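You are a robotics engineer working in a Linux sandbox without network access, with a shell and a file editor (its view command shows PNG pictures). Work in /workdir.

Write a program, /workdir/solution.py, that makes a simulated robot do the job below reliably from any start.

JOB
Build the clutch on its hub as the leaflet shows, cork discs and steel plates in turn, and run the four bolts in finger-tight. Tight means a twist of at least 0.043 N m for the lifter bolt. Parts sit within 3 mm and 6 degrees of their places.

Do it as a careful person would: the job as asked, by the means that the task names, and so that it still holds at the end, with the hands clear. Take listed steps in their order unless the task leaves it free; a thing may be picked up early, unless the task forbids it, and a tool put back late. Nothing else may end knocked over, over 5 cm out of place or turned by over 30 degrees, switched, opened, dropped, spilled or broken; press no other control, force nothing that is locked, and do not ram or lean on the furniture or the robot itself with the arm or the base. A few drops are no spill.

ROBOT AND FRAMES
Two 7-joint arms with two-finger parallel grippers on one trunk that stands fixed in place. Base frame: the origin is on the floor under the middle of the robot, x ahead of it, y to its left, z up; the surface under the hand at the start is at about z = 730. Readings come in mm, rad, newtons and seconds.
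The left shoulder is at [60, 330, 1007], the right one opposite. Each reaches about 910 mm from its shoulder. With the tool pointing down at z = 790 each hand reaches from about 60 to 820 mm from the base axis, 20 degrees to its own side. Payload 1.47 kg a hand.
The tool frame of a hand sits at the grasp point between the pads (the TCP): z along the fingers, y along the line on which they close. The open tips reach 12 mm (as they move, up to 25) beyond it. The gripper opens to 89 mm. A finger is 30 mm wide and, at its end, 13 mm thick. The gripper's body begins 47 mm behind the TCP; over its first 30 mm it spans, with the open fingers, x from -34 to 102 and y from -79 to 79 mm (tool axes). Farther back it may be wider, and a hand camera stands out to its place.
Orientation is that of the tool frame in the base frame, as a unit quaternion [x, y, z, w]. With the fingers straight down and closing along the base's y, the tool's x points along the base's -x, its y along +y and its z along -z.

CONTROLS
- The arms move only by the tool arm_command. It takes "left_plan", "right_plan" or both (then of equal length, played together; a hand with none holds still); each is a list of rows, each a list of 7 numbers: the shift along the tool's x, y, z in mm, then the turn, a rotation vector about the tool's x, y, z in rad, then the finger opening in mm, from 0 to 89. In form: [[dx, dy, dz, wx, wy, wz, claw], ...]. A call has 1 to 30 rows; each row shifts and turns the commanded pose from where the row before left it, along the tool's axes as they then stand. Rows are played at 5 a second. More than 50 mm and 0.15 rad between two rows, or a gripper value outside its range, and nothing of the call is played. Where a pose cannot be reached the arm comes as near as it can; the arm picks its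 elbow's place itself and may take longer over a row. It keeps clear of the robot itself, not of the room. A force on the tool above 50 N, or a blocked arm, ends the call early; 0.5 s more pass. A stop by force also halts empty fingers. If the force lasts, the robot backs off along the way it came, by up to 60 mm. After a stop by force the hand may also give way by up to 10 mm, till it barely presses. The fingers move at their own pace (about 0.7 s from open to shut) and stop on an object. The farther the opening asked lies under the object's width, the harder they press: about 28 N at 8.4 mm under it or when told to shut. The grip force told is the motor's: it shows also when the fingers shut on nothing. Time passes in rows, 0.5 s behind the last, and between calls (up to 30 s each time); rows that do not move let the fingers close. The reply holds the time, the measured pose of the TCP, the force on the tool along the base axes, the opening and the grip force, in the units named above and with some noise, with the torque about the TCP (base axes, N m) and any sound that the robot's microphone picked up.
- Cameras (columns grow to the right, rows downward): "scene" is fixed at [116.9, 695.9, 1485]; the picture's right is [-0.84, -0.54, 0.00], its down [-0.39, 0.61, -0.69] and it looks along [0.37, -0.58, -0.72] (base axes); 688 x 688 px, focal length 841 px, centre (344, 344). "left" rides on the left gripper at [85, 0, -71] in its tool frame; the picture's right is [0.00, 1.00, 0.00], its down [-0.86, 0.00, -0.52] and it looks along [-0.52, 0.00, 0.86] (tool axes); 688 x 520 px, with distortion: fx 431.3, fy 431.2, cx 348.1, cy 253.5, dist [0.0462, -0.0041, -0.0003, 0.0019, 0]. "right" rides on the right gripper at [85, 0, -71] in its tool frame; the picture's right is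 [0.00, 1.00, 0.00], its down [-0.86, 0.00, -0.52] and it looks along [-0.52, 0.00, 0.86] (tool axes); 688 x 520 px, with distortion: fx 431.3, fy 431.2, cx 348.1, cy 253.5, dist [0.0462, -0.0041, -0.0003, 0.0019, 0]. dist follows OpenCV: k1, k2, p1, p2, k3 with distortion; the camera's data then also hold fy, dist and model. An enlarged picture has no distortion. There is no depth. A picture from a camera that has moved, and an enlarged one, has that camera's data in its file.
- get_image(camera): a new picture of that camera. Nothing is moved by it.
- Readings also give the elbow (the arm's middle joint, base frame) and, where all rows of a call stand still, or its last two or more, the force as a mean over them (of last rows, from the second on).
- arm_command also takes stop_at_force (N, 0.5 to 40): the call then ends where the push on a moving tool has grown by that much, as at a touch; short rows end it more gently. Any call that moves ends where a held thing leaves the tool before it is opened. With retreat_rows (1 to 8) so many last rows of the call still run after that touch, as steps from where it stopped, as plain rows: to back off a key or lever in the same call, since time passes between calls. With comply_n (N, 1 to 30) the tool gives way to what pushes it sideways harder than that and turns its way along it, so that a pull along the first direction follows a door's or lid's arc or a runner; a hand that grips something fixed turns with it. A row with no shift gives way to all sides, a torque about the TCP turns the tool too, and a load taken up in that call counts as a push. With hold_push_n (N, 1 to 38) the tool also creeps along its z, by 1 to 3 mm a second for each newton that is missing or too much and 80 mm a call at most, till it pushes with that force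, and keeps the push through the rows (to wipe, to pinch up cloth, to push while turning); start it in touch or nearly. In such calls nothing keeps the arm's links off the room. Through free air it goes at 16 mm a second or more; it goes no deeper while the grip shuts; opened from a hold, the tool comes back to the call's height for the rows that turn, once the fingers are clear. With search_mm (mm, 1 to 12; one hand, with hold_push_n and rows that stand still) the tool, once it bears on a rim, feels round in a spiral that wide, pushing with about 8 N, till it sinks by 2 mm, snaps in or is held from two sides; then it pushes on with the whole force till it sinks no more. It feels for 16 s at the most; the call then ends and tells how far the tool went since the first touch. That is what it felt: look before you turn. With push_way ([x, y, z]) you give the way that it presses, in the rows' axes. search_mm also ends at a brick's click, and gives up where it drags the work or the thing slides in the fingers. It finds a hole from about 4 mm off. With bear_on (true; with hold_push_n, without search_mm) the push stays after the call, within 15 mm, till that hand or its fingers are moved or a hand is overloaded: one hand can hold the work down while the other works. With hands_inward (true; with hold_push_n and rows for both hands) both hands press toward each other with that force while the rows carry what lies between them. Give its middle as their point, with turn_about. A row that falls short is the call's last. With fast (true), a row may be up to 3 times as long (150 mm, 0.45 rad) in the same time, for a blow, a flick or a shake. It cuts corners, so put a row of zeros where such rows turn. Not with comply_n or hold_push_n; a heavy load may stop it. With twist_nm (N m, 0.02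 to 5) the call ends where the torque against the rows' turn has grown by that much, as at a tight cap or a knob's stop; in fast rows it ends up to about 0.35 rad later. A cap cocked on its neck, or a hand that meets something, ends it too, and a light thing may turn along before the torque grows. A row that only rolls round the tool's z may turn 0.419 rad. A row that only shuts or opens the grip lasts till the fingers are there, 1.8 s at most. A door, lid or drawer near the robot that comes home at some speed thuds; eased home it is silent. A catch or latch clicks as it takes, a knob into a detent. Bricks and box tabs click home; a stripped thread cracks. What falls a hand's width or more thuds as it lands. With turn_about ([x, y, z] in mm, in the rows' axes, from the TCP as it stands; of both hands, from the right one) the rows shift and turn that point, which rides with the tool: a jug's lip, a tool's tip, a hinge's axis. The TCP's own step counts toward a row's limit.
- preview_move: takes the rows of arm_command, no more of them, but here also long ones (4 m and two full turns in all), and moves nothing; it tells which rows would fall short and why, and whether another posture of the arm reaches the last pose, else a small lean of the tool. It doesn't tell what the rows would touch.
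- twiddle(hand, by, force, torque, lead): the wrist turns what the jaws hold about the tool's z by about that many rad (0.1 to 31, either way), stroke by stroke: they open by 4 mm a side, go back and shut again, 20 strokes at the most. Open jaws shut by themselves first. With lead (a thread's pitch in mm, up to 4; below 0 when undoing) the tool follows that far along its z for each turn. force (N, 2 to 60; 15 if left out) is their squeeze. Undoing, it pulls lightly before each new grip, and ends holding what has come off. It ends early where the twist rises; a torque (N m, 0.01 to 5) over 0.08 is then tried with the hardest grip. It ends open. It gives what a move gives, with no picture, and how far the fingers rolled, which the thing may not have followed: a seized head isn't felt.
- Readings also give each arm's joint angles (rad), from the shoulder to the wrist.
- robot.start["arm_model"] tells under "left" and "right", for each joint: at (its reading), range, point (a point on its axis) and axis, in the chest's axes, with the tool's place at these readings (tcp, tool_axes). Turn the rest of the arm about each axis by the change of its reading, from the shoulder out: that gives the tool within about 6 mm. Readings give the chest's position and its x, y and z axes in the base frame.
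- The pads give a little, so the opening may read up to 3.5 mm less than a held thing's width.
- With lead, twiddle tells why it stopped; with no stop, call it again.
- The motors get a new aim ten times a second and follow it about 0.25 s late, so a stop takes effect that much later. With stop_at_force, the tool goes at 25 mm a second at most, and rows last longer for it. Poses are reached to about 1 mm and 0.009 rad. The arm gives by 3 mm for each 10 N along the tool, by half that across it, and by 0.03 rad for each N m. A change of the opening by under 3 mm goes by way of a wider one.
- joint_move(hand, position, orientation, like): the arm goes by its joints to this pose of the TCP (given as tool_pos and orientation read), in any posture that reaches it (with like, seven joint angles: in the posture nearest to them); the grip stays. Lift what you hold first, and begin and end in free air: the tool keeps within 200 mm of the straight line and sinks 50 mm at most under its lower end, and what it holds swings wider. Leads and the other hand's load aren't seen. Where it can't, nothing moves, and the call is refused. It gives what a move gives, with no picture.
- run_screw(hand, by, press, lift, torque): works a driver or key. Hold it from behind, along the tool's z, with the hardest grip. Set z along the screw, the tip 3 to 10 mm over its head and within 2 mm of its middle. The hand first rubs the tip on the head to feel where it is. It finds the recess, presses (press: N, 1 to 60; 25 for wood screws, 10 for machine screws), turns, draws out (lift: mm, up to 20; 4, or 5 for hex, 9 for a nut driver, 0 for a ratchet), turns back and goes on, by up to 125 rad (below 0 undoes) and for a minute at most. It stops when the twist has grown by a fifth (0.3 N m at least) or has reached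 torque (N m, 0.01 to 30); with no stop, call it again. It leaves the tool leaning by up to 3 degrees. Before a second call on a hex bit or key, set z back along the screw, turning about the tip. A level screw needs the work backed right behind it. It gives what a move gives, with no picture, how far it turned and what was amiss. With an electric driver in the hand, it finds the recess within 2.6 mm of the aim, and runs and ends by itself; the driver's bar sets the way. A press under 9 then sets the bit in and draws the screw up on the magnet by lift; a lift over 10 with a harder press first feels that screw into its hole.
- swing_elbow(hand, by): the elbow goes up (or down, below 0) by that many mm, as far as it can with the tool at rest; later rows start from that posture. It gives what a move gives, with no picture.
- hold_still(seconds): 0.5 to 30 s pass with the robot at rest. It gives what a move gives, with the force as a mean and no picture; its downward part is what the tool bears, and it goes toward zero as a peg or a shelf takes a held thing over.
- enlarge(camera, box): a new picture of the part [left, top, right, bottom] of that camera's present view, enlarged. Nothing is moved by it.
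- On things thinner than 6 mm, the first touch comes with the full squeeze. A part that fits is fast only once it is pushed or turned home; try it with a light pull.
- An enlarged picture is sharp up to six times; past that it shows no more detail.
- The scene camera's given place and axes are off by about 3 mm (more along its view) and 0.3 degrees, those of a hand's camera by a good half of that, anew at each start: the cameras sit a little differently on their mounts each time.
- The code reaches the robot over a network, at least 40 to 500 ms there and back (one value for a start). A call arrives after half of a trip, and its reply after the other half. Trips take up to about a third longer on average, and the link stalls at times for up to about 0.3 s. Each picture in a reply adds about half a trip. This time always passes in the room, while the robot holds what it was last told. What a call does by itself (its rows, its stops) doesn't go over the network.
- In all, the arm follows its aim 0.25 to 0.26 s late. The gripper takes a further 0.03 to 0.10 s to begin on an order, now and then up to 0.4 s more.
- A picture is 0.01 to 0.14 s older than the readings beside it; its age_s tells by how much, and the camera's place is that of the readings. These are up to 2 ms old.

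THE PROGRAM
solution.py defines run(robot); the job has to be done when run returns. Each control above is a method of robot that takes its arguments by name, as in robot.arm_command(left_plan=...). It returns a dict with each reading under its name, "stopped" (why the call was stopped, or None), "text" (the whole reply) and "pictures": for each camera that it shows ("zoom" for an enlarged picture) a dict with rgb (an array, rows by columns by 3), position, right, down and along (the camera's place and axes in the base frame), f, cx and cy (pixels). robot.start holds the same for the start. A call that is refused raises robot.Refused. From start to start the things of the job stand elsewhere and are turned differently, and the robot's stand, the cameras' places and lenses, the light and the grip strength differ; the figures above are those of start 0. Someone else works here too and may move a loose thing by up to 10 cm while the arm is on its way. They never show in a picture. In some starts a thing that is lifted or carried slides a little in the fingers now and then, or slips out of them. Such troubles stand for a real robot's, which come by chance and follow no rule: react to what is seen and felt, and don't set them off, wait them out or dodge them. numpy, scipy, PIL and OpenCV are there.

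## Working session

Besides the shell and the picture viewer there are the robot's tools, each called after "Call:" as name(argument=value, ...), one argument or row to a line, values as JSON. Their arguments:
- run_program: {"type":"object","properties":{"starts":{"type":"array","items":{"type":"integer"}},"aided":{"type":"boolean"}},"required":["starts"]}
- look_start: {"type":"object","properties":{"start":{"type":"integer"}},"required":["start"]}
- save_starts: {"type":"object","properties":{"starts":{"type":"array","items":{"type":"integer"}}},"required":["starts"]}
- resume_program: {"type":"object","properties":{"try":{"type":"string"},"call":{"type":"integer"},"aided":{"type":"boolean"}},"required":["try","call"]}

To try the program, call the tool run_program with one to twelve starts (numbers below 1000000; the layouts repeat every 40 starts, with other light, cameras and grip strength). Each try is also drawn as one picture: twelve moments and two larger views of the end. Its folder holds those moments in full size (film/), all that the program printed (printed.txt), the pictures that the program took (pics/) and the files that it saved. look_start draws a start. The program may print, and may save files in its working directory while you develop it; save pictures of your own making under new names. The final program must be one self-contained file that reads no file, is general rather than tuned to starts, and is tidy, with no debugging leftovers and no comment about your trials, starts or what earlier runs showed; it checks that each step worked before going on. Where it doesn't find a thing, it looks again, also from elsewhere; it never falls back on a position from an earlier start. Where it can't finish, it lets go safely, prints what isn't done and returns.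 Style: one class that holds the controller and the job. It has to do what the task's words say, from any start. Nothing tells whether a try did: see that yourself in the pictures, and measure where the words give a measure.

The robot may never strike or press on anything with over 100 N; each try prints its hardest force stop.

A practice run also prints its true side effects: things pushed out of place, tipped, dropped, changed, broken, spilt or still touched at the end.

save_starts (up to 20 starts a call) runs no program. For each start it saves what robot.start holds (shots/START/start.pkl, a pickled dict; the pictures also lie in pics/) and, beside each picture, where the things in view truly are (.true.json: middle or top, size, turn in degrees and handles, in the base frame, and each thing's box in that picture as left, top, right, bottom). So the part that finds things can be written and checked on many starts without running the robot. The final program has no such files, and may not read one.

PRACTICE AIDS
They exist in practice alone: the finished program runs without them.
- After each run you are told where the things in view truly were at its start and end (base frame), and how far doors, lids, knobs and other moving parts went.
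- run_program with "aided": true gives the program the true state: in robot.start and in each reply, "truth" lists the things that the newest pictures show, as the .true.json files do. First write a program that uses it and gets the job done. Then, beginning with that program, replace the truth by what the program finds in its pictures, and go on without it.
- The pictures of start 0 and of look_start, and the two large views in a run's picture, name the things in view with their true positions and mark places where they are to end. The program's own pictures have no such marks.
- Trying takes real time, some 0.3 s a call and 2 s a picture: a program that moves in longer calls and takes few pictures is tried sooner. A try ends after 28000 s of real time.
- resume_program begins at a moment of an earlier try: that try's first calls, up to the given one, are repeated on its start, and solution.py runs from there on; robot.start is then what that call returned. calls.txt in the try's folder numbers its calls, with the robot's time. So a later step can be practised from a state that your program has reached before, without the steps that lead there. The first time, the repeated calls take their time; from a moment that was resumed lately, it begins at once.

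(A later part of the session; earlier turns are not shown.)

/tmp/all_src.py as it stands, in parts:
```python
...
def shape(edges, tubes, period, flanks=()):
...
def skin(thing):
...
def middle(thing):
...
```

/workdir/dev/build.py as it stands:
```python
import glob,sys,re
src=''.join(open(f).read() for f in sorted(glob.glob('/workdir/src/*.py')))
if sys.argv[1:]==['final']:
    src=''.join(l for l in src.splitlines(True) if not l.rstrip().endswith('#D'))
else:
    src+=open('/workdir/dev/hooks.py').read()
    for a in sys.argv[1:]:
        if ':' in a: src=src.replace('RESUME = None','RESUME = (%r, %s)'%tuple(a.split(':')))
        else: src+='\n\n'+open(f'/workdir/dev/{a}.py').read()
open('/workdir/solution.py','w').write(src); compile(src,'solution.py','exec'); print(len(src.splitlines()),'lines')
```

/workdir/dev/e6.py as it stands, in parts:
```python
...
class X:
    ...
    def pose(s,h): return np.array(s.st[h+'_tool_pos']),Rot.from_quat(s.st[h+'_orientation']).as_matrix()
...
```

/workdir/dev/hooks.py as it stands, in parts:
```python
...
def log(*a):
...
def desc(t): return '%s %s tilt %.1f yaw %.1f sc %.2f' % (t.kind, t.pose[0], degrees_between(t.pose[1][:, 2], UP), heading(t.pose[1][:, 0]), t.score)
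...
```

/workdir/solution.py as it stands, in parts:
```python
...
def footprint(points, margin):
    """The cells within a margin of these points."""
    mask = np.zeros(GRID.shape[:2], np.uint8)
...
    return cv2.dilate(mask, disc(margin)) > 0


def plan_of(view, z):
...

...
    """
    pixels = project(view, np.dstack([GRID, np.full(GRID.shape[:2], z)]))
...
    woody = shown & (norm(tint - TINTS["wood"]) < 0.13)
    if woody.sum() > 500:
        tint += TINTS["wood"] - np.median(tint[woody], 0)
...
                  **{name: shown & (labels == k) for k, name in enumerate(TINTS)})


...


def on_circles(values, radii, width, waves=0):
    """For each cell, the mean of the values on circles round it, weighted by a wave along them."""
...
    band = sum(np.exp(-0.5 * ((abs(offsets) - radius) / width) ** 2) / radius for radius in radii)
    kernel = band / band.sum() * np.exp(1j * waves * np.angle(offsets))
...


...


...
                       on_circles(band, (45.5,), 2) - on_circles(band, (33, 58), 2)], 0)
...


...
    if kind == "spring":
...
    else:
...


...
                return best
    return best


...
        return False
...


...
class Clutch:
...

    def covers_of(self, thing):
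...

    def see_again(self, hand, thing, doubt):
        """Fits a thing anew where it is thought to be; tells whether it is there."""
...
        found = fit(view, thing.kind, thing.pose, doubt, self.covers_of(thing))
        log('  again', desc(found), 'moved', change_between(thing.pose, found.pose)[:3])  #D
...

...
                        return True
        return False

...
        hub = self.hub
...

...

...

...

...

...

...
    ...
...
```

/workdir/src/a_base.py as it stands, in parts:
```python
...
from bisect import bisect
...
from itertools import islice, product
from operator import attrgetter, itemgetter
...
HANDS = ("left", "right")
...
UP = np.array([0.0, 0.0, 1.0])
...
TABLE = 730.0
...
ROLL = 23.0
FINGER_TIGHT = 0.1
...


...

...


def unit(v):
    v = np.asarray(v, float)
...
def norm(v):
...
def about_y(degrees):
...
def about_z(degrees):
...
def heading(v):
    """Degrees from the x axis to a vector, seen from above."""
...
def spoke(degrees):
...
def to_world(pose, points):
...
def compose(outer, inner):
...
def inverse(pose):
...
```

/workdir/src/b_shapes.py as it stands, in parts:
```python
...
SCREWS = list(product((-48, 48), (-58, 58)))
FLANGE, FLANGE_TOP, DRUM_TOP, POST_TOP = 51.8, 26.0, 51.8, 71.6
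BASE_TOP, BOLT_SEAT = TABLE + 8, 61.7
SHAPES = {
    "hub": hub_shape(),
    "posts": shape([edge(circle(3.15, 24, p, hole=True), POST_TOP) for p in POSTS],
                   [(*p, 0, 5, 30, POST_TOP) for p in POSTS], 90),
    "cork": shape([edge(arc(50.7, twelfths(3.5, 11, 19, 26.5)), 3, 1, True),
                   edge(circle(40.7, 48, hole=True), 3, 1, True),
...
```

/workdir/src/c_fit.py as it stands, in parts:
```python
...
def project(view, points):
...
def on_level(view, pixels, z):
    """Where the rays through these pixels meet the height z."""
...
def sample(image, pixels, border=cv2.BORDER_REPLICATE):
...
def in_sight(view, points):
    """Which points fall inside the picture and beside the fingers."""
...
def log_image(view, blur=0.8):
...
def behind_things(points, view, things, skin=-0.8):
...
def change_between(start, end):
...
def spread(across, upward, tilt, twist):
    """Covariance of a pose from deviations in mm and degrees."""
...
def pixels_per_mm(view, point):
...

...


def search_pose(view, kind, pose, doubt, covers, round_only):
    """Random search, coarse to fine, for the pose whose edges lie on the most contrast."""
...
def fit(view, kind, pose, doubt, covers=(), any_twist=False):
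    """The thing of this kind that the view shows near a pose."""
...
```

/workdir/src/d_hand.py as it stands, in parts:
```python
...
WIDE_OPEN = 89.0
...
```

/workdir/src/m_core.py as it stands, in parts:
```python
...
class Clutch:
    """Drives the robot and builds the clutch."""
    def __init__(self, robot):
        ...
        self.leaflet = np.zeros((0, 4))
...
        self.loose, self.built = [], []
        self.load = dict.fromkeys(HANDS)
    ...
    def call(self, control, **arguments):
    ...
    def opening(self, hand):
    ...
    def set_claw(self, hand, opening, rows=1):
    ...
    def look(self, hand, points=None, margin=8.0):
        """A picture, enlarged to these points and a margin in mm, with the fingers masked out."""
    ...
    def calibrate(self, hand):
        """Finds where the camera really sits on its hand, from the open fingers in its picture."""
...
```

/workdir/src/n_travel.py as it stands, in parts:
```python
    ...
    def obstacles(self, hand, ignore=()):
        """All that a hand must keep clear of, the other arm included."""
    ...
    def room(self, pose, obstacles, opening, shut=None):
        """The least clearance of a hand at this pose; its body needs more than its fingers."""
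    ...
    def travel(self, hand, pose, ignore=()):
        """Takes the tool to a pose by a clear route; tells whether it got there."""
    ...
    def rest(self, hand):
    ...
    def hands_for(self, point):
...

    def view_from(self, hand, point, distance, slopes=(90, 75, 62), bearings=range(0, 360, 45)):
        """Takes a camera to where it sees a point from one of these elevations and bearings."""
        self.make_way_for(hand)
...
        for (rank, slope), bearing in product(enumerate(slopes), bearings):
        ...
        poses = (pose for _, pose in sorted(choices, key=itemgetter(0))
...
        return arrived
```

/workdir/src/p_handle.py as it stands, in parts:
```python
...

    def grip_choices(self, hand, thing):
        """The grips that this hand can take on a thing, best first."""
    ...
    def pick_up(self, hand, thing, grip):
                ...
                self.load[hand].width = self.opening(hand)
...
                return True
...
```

View /workdir/view/a.png

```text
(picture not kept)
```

View /workdir/view/b.png

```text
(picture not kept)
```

```bash
cd /workdir; mv src/c_hint.py src/f_hint.py; cat > src/f_hint.py <<'E'


# ------------------------------------------------------------------ finding
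# The bench is mapped on a grid. A tint is the logarithm of red and of blue against green.

CELL = 2.0
GRID = np.moveaxis(np.mgrid[150:1000:CELL, -760:620:CELL], 0, -1)
PART_LEVEL = TABLE + 13
TINTS = {"wood": (0.17, -0.25), "grey": (0.04, -0.06), "yellow": (0.22, -0.47), "green": (-0.16, -0.17),
         "blue": (-0.13, 0.15), "navy": (-0.14, 0.38), "red": (0.55, -0.1)}
# How a loose part may lie: its tilt, the step between the headings to try and the doubt in its tilt, in degrees.
LIES = {"cork": [(0, 360, 6)], "steel": [(0, 360, 6)], "gold": [(0, 360, 6)], "star": [(0, 360, 7), (18, 60, 7)],
        "spring": [(0, 360, 2), (90, 30, 6), (45, 60, 15)],
        "bolt": [(0, 360, 2), (180, 360, 2), (72, 30, 6), (100, 30, 6), (36, 60, 14)]}


def disc(radius):
    size = 2 * int(radius / CELL) + 1
    return cv2.getStructuringElement(cv2.MORPH_ELLIPSE, (size, size))


def opened(mask, radius):
    return cv2.morphologyEx(mask.astype(np.uint8), cv2.MORPH_OPEN, disc(radius)) > 0


def closed(mask, radius):
    return ~opened(~mask, radius)


def footprint(points, margin):
    """The cells within a margin of these points."""
    mask = np.zeros(GRID.shape[:2], np.uint8)
    cells = np.rint((np.reshape(points, (-1, 3))[:, :2] - GRID[0, 0]) / CELL).astype(int)
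    mask[tuple(np.clip(cells, 0, np.array(mask.shape) - 1).T)] = 1
    return cv2.dilate(mask, disc(margin)) > 0


def plan_of(view, z):
    """A view laid on the grid at a height: its colours, its edges, and which surface each cell seems to be.

    An edge is a complex number with twice its direction as the phase.
    """
    pixels = project(view, np.dstack([GRID, np.full(GRID.shape[:2], z)]))
    blur = round(max(0.8, 0.6 * pixels_per_mm(view, on_level(view, view.centre, z))), 1)
    image, shown = sample(log_image(view, blur), pixels), sample(view.free, pixels, cv2.BORDER_CONSTANT) > 0
    tint = image[..., [0, 2]] - image[..., [1]]
    woody = shown & (norm(tint - TINTS["wood"]) < 0.13)
    if woody.sum() > 500:
        tint += TINTS["wood"] - np.median(tint[woody], 0)
    labels = np.argmin([norm(tint - np.float32(reference)) for reference in TINTS.values()], 0)
    dx, dy = (cv2.Sobel(image, cv2.CV_32F, a, b) / 4 for a, b in ((0, 1), (1, 0)))
    edges = ((dx + 1j * dy) ** 2).sum(-1)
    edges *= cv2.erode(shown.astype(np.uint8), disc(CELL)) / (abs(edges) + 0.15 ** 2)
    return Record(view=view, z=z, light=image.mean(-1), tint=tint, shown=shown, edges=edges,
                  **{name: shown & (labels == k) for k, name in enumerate(TINTS)})


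def explained_by(plan, things, margin):
    """The cells on which these things appear."""
    points = np.vstack([skin(thing) for thing in things])
    return footprint(on_level(plan.view, project(plan.view, points), plan.z), margin)


def on_circles(values, radii, width, waves=0):
    """For each cell, the mean of the values on circles round it, weighted by a wave along them."""
    offsets = np.add.outer(np.arange(-36, 37), 1j * np.arange(-36, 37)) * CELL
    band = sum(np.exp(-0.5 * ((abs(offsets) - radius) / width) ** 2) / radius for radius in radii)
    kernel = band / band.sum() * np.exp(1j * waves * np.angle(offsets))
    parts = (np.real, np.imag) if waves else (np.real,)
    return sum(cv2.filter2D(np.float32(part(values)), -1, np.float32(part(kernel))) for part in parts)


def peaks_of(plan, response, least, apart):
    cells = np.nonzero((response > least) & (response >= cv2.dilate(response, disc(apart))))
    log('peaks', np.c_[GRID[cells], 100 * response[cells]].round().astype(int).tolist()[:12])  #D
    return [np.r_[cell, plan.z] for cell in GRID[cells][np.argsort(-response[cells])]]


def hub_hints(plan):
    """Middles of grey discs with red round them, most likely first."""
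    return peaks_of(plan, on_circles(plan.red, (62,), 4) * on_circles(plan.grey, (12, 28, 42), 5), 0.08, 30)


def round_hints(plan, things, allowed):
    """Middles of what may be plates (two circles) or cork discs (a reddish band) other than these things."""
    new = plan.shown & ~explained_by(plan, things, 3)
    redness = cv2.morphologyEx(cv2.blur(plan.tint @ np.float32([1, 0.5]), (2, 2)), cv2.MORPH_TOPHAT, disc(10))
    edges, band = plan.edges * new, np.minimum(redness / 0.14, 1) * new
    response = np.max([on_circles(edges, (40.4, 51), 1.6, 2), on_circles(edges, (31, 54.5), 1.6, 2),
                       on_circles(band, (45.5,), 2) - on_circles(band, (33, 58), 2)], 0)
    return peaks_of(plan, response * allowed, 0.27, 6)


def patch_hints(plan, things, allowed, kind):
    """Middles of patches with the colour and size of a small part that are none of these things."""
    if kind == "spring":
        mask = closed(plan.navy & ~explained_by(plan, [t for t in things if t.kind != "hub"] or things, 3), 8)
    else:
        mask = opened(plan.grey & ~explained_by(plan, things, 4), CELL)
    count, labels = cv2.connectedComponents((mask & allowed).astype(np.uint8))
    least, most = {"spring": (6, 400), "bolt": (9, 260), "star": (70, 900)}[kind]
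    patches = sorted((np.nonzero(labels == label) for label in range(1, count)), key=lambda cells: -len(cells[0]))
    return [np.r_[GRID[cells].mean(0), plan.z] for cells in patches
            if least <= len(cells[0]) <= most and plan.light[cells].std() > 0.07]


def recognise(view, point, kinds, covers):
    """The part of one of these kinds that a view shows best in the direction of a point."""
    ray = np.r_[(view.pose[0] - point) / (view.pose[0] - point)[2], 0, 0, 0]
    best = Record(score=0.0)
    for kind in kinds:
        for tilt, step, doubt in LIES[kind]:
            for angle in range(0, 180 if tilt == 90 else 360, step):
                axes = about_z(angle) @ about_y(tilt)
                prior = spread(3, 1, doubt, 0.4 * step if 20 < tilt < 160 else 3) + 25 * np.outer(ray, ray)
                found = fit(view, kind, (point - axes[:, 2] * SHAPES[kind].height / 2, axes), prior, covers, True)
                best = max(best, found, key=attrgetter("score"))
            if best.score > SURE:
                return best
    return best


def lies_on(upper, lower):
    """Whether one thing lies over a part of another."""
    if upper is lower or norm(middle(upper) - middle(lower)) > SHAPES[upper.kind].radius + SHAPES[lower.kind].radius:
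        return False
    tops, bottoms = skin(upper), skin(lower)
    first, second = np.nonzero(cdist(tops[:, :2], bottoms[:, :2]) < 1.5)
    return len(first) > 12 and (tops[first, 2] - bottoms[second, 2]).mean() > 0
E
cat > src/o_find.py <<'E'

    # --------------------------------------------------------------- looking

    def covers_of(self, thing):
        return without([self.hub, *self.built, *self.loose], thing)

    def see_again(self, hand, thing, doubt):
        """Fits a thing anew where it is thought to be; tells whether it is there."""
        view = self.look(hand, skin(thing), 5 + 2 * np.sqrt(doubt[0, 0]))
        found = fit(view, thing.kind, thing.pose, doubt, self.covers_of(thing))
        log('  again', desc(found), 'moved', change_between(thing.pose, found.pose)[:3])  #D
        if found.score > LIKELY:
            thing.pose, thing.doubt = found.pose, found.doubt + camera_doubt(view, found)
        return found.score > LIKELY

    def find_hub(self):
        """Looks over the bench for the hub; tells whether it is found."""
        for x, y in ((470, -110), (470, 130), (470, -290), (640, -110), (640, 130), (340, 0)):
            hand = self.hands_for((x, y))[0]
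            if self.view_from(hand, np.array([x, y, TABLE]), OVERVIEW):
                for point in hub_hints(plan_of(self.look(hand), BASE_TOP + 15))[:3]:
                    view = self.look(hand, point, 95)
                    foot = on_level(view, project(view, point), BASE_TOP + FLANGE_TOP) - FLANGE_TOP * UP
                    hub = max((fit(view, "hub", (foot, about_z(yaw)), spread(5, 1, 0.3, 5)) for yaw in (0, -15, 15)),
                              key=attrgetter("score"))
                    log('hub', desc(hub))  #D
                    if hub.score > LIKELY:
                        self.hub = hub
                        return True
        return False

    def see_hub(self, hand, view):
        """The hub and what is on it as this camera places them; while it is bare, the sighting is kept."""
        hub = self.hub
        if in_sight(view, skin(hub)).mean() > 0.7:
            found = fit(self.look(hand, skin(hub)), "hub", hub.pose, spread(2.5, 2, 0.3, 0.6), self.built)
            log('  hub', desc(found))  #D
            hub = found if found.score > LIKELY else hub
        if hub is not self.hub and not self.built:
            self.sightings.append((*hub.pose[0][:2], heading(hub.pose[1][:, 0]), pixels_per_mm(view, hub.pose[0]) ** 2))
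            x, y, yaw = np.average(np.array(self.sightings)[:, :3], 0, [row[3] for row in self.sightings])
            self.hub.pose = (np.array([x, y, BASE_TOP]), about_z(yaw))
        shift = compose(hub.pose, inverse(self.hub.pose))
        return [hub] + [Record(kind=part.kind, pose=compose(shift, part.pose)) for part in self.built]

    def map_bench(self, plan):
        """Adds to the map of the bench, and from it finds the edge by the wall and the foot of the leaflet."""
        ground = opened(plan.wood | plan.yellow | plan.green | plan.blue, 4).astype(np.uint8)
        outlines = cv2.findContours(ground, cv2.RETR_EXTERNAL, cv2.CHAIN_APPROX_SIMPLE)[0]
        cv2.drawContours(self.bench, [line for line in outlines if cv2.contourArea(line) > 2000], -1, 1, cv2.FILLED)
        self.wood |= opened(plan.wood, 8)
        offset = GRID - self.hub.pose[0][:2]
        inside = ((offset > WORK_AREA[0]) & (offset < WORK_AREA[1])).all(-1)
        self.bench_edge = min([self.bench_edge, *GRID[0, (self.wood & inside).sum(0) > 30, 1]])
        beyond = np.cumsum(opened(self.bench == 0, 16) & (offset[..., 0] > 230), 0) > 0
        self.area = inside & ~beyond
        feet = GRID[beyond.argmax(0), np.arange(GRID.shape[1])][beyond.any(0) & inside.any(0)][::7]
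        self.leaflet = np.array([(x + 8 + 0.4 * z, y, TABLE + z, 12) for x, y in feet for z in range(0, 300, 15)
                                 if x < self.hub.pose[0][0] + WORK_AREA[1][0] - 40]).reshape(-1, 4)

    def note(self, hand, point, kinds, fixed):
        """Looks closely at a hint, and lists the part that is there if it is a new one."""
        view = self.look(hand, point, SHAPES[kinds[0]].radius + 18)
        found = recognise(view, point, kinds, fixed + self.loose)
        log('  hint', kinds[0], point[:2], desc(found) if found.score else 0)  #D
        if found.score < LIKELY + 0.06:
            return
        wide = found.kind in ROUND
        taken = [middle(other) for other in self.loose + fixed[1:] if (other.kind in ROUND) == wide]
        taken += [] if wide else [to_world(fixed[0].pose, (*screw, 3)) for screw in SCREWS]
        apart = norm(project(view, np.reshape(taken, (-1, 3))) - project(view, middle(found)))
        if (apart > (3 if wide else 8) * pixels_per_mm(view, point)).all():
            found.doubt, found.tried = found.doubt + camera_doubt(view, found), []
            self.loose.append(found)
            log('NEW', desc(found))  #D

    def take_stock(self, hand, centre, reach):
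        """Brings the list of loose parts up to date, as far as the camera sees them round a point."""
        view = self.look(hand)
        fixed = self.see_hub(hand, view) if norm((self.hub.pose[0] - centre)[:2]) < reach + 70 else [self.hub, *self.built]
        self.map_bench(plan_of(view, TABLE))
        for thing in list(self.loose):
            points = skin(thing)
            shown = (in_sight(view, points) & ~behind_things(points, view, fixed)).mean()
            if shown > 0.6 and norm((middle(thing) - centre)[:2]) < reach:
                if not self.see_again(hand, thing, thing.doubt + camera_doubt(view, thing)) and shown > 0.8:
                    self.loose = without(self.loose, thing)
                    log('GONE', desc(thing))  #D
        plan = plan_of(view, PART_LEVEL)
        allowed = self.area & (norm(GRID - centre[:2]) < reach) & (cv2.erode(np.uint8(plan.shown), disc(6)) > 0)
        unseen = allowed & (cv2.erode(np.uint8(plan.shown), disc(30)) > 0)
        for _ in range(12):
            hints = round_hints(plan, fixed + self.loose, unseen)
            if not hints:
                break
            unseen &= ~footprint(hints[0], 8)
            self.note(hand, hints[0], ROUND, fixed)
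        for kind in ("star", *SLIM):
            for point in patch_hints(plan, fixed + self.loose, allowed, kind)[:8]:
                self.note(hand, point, (kind,), fixed)

    def inspect(self, point, distance, slopes=(90, 75, 62), bearings=range(0, 360, 45)):
        """Takes stock round a point with whichever camera can get there."""
        for hand in self.hands_for(point):
            if self.view_from(hand, point, distance, slopes, bearings):
                log('inspect', hand, point, distance, slopes)  #D
                self.take_stock(hand, point, 0.6 * distance)
                return

    def stations(self):
        """Points that cover the work area, those on the right of the hub first."""
        offsets = [(-20, -110), (205, -110), (205, -345), (-20, -345), (-20, 125), (205, 125), (205, 360), (-20, 360)]
        return [np.r_[self.hub.pose[0][:2] + offset, TABLE] for offset in offsets]

    def peek_under(self, bearing):
        """Takes stock of what lies under the hub's flange on one side."""
        point = self.hub.pose[0] + 25 * spoke(float(bearing)) + 8 * UP
        self.inspect(point, 210, (33, 40), (bearing, bearing - 20, bearing + 20))

    def survey(self):
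        for point in self.stations():
            self.inspect(point, OVERVIEW)
        for bearing in (135, 225, 315, 45):
            self.peek_under(bearing)

    def of_kind(self, kind):
        return [thing for thing in self.loose if thing.kind == kind]

    def search(self, kind, count):
        """Looks round, and again from elsewhere, till so many parts of a kind are known; tells whether they are."""
        looks = [partial(self.inspect, self.hub.pose[0], 300)]
        looks += [partial(self.peek_under, bearing) for bearing in range(0, 360, 60) if kind in SLIM]
        looks += [partial(self.inspect, point, distance, slopes)
                  for distance, slopes in ((OVERVIEW, (90, 75)), (320, (58, 70))) for point in self.stations()]
        while looks and len(self.of_kind(kind)) < count:
            looks.pop(0)()
        return len(self.of_kind(kind)) >= count
E
python3 - <<'E'
def sub(p,a,b,n=1):
    s=open(p).read(); assert a in s,(p,a); open(p,'w').write(s.replace(a,b) if n==0 else s.replace(a,b,n))
sub('src/a_base.py','from itertools','from functools import partial\nfrom itertools')
sub('src/a_base.py','RINGS, SLIM = ("cork", "steel"), ("spring", "bolt")','RINGS, ROUND, SLIM = ("cork", "steel"), ("cork", "steel", "gold"), ("spring", "bolt")')
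sub('src/a_base.py','FINGER_TIGHT = 0.1\n','FINGER_TIGHT = 0.1\nOVERVIEW, CLOSE_VIEW = 390.0, 250.0\nLIKELY, SURE = 0.4, 0.62\nWORK_AREA = np.array([(-140.0, -465.0), (420.0, 520.0)])\n')
sub('src/a_base.py','def unit(v):','''def without(things, thing):
    return [other for other in things if other is not thing]


def unit(v):''')
sub('src/c_fit.py','def search_pose','''def camera_doubt(view, thing):
    """How far a camera that is not quite where it should be may misplace a thing."""
    error = 0.6 + 0.005 * norm(view.pose[0] - thing.pose[0])
    return spread(error, error, 1.2, 1.2)


def search_pose''')
s=open('src/p_handle.py').read(); a=s.index('    def covers_of'); b=s.index('    def grip_choices'); open('src/p_handle.py','w').write(s[:a]+s[b:])
sub('src/p_handle.py','[other for other in self.loose if other is not thing]','without(self.loose, thing)')
sub('src/m_core.py','''        self.hub = None
''','''        self.bench, self.wood = np.zeros(GRID.shape[:2], np.uint8), np.zeros(GRID.shape[:2], bool)
        self.area = self.wood.copy()
        self.hub, self.sightings = None, []
''')
sub('src/n_travel.py',', bearings=range(0, 360, 45), ignore=()):',', bearings=range(0, 360, 45)):')
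sub('src/n_travel.py','obstacles, choices = self.obstacles(hand, ignore), []','obstacles, choices = self.obstacles(hand), []')
sub('src/n_travel.py','''                 if self.room(pose, obstacles, self.opening(hand)) > 12)
        return any(self.travel(hand, pose) for pose in islice(poses, 4))''','''                 if self.room(pose, obstacles, WIDE_OPEN, self.opening(hand)) > 12)
        arrived = any(self.travel(hand, pose) for pose in islice(poses, 4))
        if arrived and self.opening(hand) < WIDE_OPEN - 2:
            self.set_claw(hand, WIDE_OPEN)
        return arrived''')
E
cat > dev/x5.py <<'E'
def run(robot):
    c=Clutch(robot)
    for h in HANDS: c.rest(h); c.calibrate(h)
    assert c.find_hub()
    c.survey()
    log('hub',desc(c.hub),'edge',c.bench_edge,'cpu',_time.process_time())
    for t in sorted(c.loose,key=attrgetter('kind')): log('LOOSE',t.kind,middle(t),desc(t))
    print({k:len(c.of_kind(k)) for k in LIES})
    c.call('hold_still',seconds=.5);c.call('hold_still',seconds=.5)
E
python3 dev/build.py x5
```

```text
1583 lines
```

Call:
run_program(
  starts=[9,13,22,3],
)

```text
start 9: the program ran to its end; ended at 206 s after 121 calls; force stops 0; side effects: none; picture: runs/054_start9/film.png
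truly, at the start (base frame, mm): cork clutch disc middle [434.0, 156.0, 744.0], turned -90.0 degrees; steel clutch plate middle [393.0, -123.0, 740.0], turned 73.0 degrees; cork clutch disc middle [526.0, -100.0, 744.0], turned -179.0 degrees; steel clutch plate middle [456.0, -203.0, 744.0], turned 63.0 degrees; cork clutch disc middle [514.0, 403.0, 735.0], turned -53.0 degrees; steel clutch plate middle [585.0, -410.0, 741.0], turned -120.0 degrees; cork clutch disc middle [436.0, 302.0, 744.0], turned -134.0 degrees; gold pressure plate middle [413.0, -247.0, 751.0], turned 48.0 degrees; blue coil spring middle [507.0, 14.0, 738.0], turned -90.0 degrees; blue coil spring middle [447.0, 11.0, 749.0], turned 99.0 degrees; blue coil spring middle [408.0, 14.0, 749.0], turned 105.0 degrees; blue coil spring middle [703.0, 28.0, 741.0], turned -75.0 degrees; star plate middle [553.0, -445.0, 739.0], turned -147.0 degrees; lifter bolt middle [686.0, 244.0, 741.0], turned 126.0 degrees; lifter bolt middle [376.0, -30.0, 749.0], turned -103.0 degrees; lifter bolt middle [336.0, 3.0, 741.0], turned -140.0 degrees
truly, at the end (base frame, mm): cork clutch disc middle [434.0, 156.0, 744.0], turned -90.0 degrees; steel clutch plate middle [393.0, -123.0, 740.0], turned 73.0 degrees; cork clutch disc middle [526.0, -100.0, 744.0], turned -179.0 degrees; steel clutch plate middle [456.0, -203.0, 744.0], turned 63.0 degrees; cork clutch disc middle [514.0, 403.0, 735.0], turned -53.0 degrees; steel clutch plate middle [585.0, -410.0, 741.0], turned -120.0 degrees; cork clutch disc middle [436.0, 302.0, 744.0], turned -134.0 degrees; gold pressure plate middle [413.0, -247.0, 751.0], turned 48.0 degrees; blue coil spring middle [507.0, 14.0, 738.0], turned -90.0 degrees;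 blue coil spring middle [447.0, 11.0, 749.0], turned 99.0 degrees; blue coil spring middle [408.0, 14.0, 749.0], turned 105.0 degrees; blue coil spring middle [703.0, 28.0, 741.0], turned -75.0 degrees; star plate middle [553.0, -445.0, 739.0], turned -147.0 degrees; lifter bolt middle [686.0, 244.0, 741.0], turned 126.0 degrees; lifter bolt middle [376.0, -30.0, 749.0], turned -103.0 degrees; lifter bolt middle [336.0, 3.0, 741.0], turned -140.0 degrees
{'cork': 4, 'steel': 3, 'gold': 1, 'star': 0, 'spring': 4, 'bolt': 8}

start 13: the program ran to its end; ended at 199 s after 136 calls; force stops 0; side effects: none; picture: runs/054_start13/film.png
truly, at the start (base frame, mm): cork clutch disc middle [520.0, 150.0, 744.0], turned 84.0 degrees; steel clutch plate middle [609.0, -304.0, 742.0], turned -73.0 degrees; cork clutch disc middle [426.0, -1.0, 742.0], turned -132.0 degrees; steel clutch plate middle [586.0, -536.0, 738.0], turned -87.0 degrees; cork clutch disc middle [515.0, 281.0, 741.0], turned -83.0 degrees; steel clutch plate middle [590.0, -202.0, 745.0], turned -29.0 degrees; cork clutch disc middle [628.0, 188.0, 739.0], turned 93.0 degrees; gold pressure plate middle [481.0, -379.0, 747.0], turned -90.0 degrees; blue coil spring middle [485.0, -216.0, 741.0], turned 71.0 degrees; blue coil spring middle [676.0, -45.0, 738.0], turned -89.0 degrees; blue coil spring middle [417.0, -160.0, 749.0], turned -98.0 degrees; blue coil spring middle [535.0, -56.0, 747.0], turned -72.0 degrees; star plate middle [657.0, -434.0, 737.0], turned 18.0 degrees; lifter bolt middle [618.0, -53.0, 746.0], turned 147.0 degrees; lifter bolt middle [561.0, -102.0, 746.0], turned 112.0 degrees; lifter bolt middle [489.0, -160.0, 749.0], turned -115.0 degrees
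truly, at the end (base frame, mm): cork clutch disc middle [520.0, 150.0, 744.0], turned 84.0 degrees; steel clutch plate middle [609.0, -304.0, 742.0], turned -73.0 degrees; cork clutch disc middle [426.0, -1.0, 742.0], turned -132.0 degrees; steel clutch plate middle [586.0, -536.0, 738.0], turned -87.0 degrees; cork clutch disc middle [515.0, 281.0, 741.0], turned -83.0 degrees; steel clutch plate middle [590.0, -202.0, 745.0], turned -29.0 degrees; cork clutch disc middle [628.0, 188.0, 739.0], turned 93.0 degrees; gold pressure plate middle [481.0, -379.0, 747.0], turned -90.0 degrees; blue coil spring middle [485.0, -216.0, 741.0], turned 71.0 degrees; blue coil spring middle [676.0, -45.0, 738.0], turned -89.0 degrees; blue coil spring middle [535.0, -56.0, 747.0], turned -72.0 degrees; star plate middle [657.0, -434.0, 737.0], turned 18.0 degrees; lifter bolt middle [618.0, -53.0, 746.0], turned 147.0 degrees; lifter bolt middle [561.0, -102.0, 746.0], turned 112.0 degrees; lifter bolt middle [489.0, -160.0, 749.0], turned -115.0 degrees; lifter bolt middle [318.0, -38.0, 741.0], turned 132.0 degrees
{'cork': 4, 'steel': 3, 'gold': 1, 'star': 1, 'spring': 3, 'bolt': 6}

start 22: the program ran to its end; ended at 199 s after 126 calls; force stops 0; side effects: none; picture: runs/054_start22/film.png
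truly, at the start (base frame, mm): cork clutch disc middle [348.0, 194.0, 744.0], turned -15.0 degrees; steel clutch plate middle [406.0, -289.0, 744.0], turned -27.0 degrees; cork clutch disc middle [453.0, 127.0, 744.0], turned -13.0 degrees; steel clutch plate middle [411.0, -270.0, 747.0], turned -62.0 degrees; cork clutch disc middle [458.0, 343.0, 739.0], turned -173.0 degrees; steel clutch plate middle [417.0, -294.0, 745.0], turned -12.0 degrees; cork clutch disc middle [681.0, 254.0, 731.0], turned -155.0 degrees; gold pressure plate middle [477.0, -481.0, 744.0], turned 132.0 degrees; blue coil spring middle [622.0, -223.0, 741.0], turned 28.0 degrees; blue coil spring middle [450.0, -104.0, 741.0], turned 109.0 degrees; blue coil spring middle [299.0, -157.0, 741.0], turned 146.0 degrees; blue coil spring middle [646.0, -405.0, 741.0], turned 107.0 degrees; star plate middle [589.0, 25.0, 740.0], turned -56.0 degrees; lifter bolt middle [328.0, 8.0, 741.0], turned -158.0 degrees; lifter bolt middle [448.0, -170.0, 741.0], turned 51.0 degrees; lifter bolt middle [269.0, -110.0, 741.0], turned -79.0 degrees
truly, at the end (base frame, mm): cork clutch disc middle [348.0, 194.0, 744.0], turned -15.0 degrees; steel clutch plate middle [406.0, -289.0, 744.0], turned -27.0 degrees; cork clutch disc middle [453.0, 127.0, 744.0], turned -13.0 degrees; steel clutch plate middle [411.0, -270.0, 747.0], turned -62.0 degrees; cork clutch disc middle [458.0, 343.0, 739.0], turned -173.0 degrees; steel clutch plate middle [417.0, -294.0, 745.0], turned -12.0 degrees; cork clutch disc middle [681.0, 254.0, 731.0], turned -155.0 degrees; gold pressure plate middle [477.0, -481.0, 744.0], turned 132.0 degrees; blue coil spring middle [622.0, -223.0, 741.0], turned 28.0 degrees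; blue coil spring middle [450.0, -104.0, 741.0], turned 109.0 degrees; blue coil spring middle [299.0, -157.0, 741.0], turned 146.0 degrees; blue coil spring middle [646.0, -405.0, 741.0], turned 107.0 degrees; star plate middle [589.0, 25.0, 740.0], turned -56.0 degrees; lifter bolt middle [328.0, 8.0, 741.0], turned -158.0 degrees; lifter bolt middle [448.0, -170.0, 741.0], turned 51.0 degrees; lifter bolt middle [269.0, -110.0, 741.0], turned -79.0 degrees
{'cork': 4, 'steel': 3, 'gold': 1, 'star': 1, 'spring': 4, 'bolt': 8}

start 3: the program ran to its end; ended at 156 s after 119 calls; force stops 0; side effects: none; picture: runs/054_start3/film.png
truly, at the start (base frame, mm): cork clutch disc middle [406.0, 358.0, 738.0], turned -126.0 degrees; steel clutch plate middle [344.0, 1.0, 737.0], turned 56.0 degrees; cork clutch disc middle [316.0, 153.0, 741.0], turned -10.0 degrees; steel clutch plate middle [555.0, -438.0, 741.0], turned 13.0 degrees; cork clutch disc middle [309.0, -21.0, 739.0], turned 81.0 degrees; steel clutch plate middle [376.0, -467.0, 740.0], turned -121.0 degrees; cork clutch disc middle [512.0, 123.0, 744.0], turned -49.0 degrees; gold pressure plate middle [384.0, -310.0, 749.0], turned -24.0 degrees; blue coil spring middle [468.0, -137.0, 741.0], turned 44.0 degrees; blue coil spring middle [626.0, -205.0, 741.0], turned 70.0 degrees; blue coil spring middle [619.0, 93.0, 741.0], turned -12.0 degrees; blue coil spring middle [539.0, -35.0, 747.0], turned -131.0 degrees; star plate middle [539.0, -254.0, 746.0], turned -4.0 degrees; lifter bolt middle [633.0, 200.0, 741.0], turned 17.0 degrees; lifter bolt middle [478.0, -48.0, 741.0], turned -142.0 degrees; lifter bolt middle [342.0, -176.0, 740.0], turned -57.0 degrees
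truly, at the end (base frame, mm): cork clutch disc middle [406.0, 358.0, 738.0], turned -126.0 degrees; steel clutch plate middle [344.0, 1.0, 737.0], turned 56.0 degrees; cork clutch disc middle [316.0, 153.0, 741.0], turned -10.0 degrees; steel clutch plate middle [555.0, -438.0, 741.0], turned 13.0 degrees; cork clutch disc middle [309.0, -21.0, 739.0], turned 81.0 degrees; steel clutch plate middle [376.0, -467.0, 740.0], turned -121.0 degrees; cork clutch disc middle [512.0, 123.0, 744.0], turned -49.0 degrees; gold pressure plate middle [384.0, -310.0, 749.0], turned -24.0 degrees; blue coil spring middle [468.0, -137.0, 741.0], turned 44.0 degrees; blue coil spring middle [626.0, -205.0, 741.0], turned 70.0 degrees; blue coil spring middle [619.0, 93.0, 741.0], turned -12.0 degrees; blue coil spring middle [539.0, -35.0, 747.0], turned -131.0 degrees; star plate middle [539.0, -254.0, 746.0], turned -4.0 degrees; lifter bolt middle [633.0, 200.0, 741.0], turned 17.0 degrees; lifter bolt middle [478.0, -48.0, 741.0], turned -142.0 degrees; lifter bolt middle [342.0, -176.0, 740.0], turned -57.0 degrees
{'cork': 4, 'steel': 3, 'gold': 1, 'star': 1, 'spring': 4, 'bolt': 5}
```

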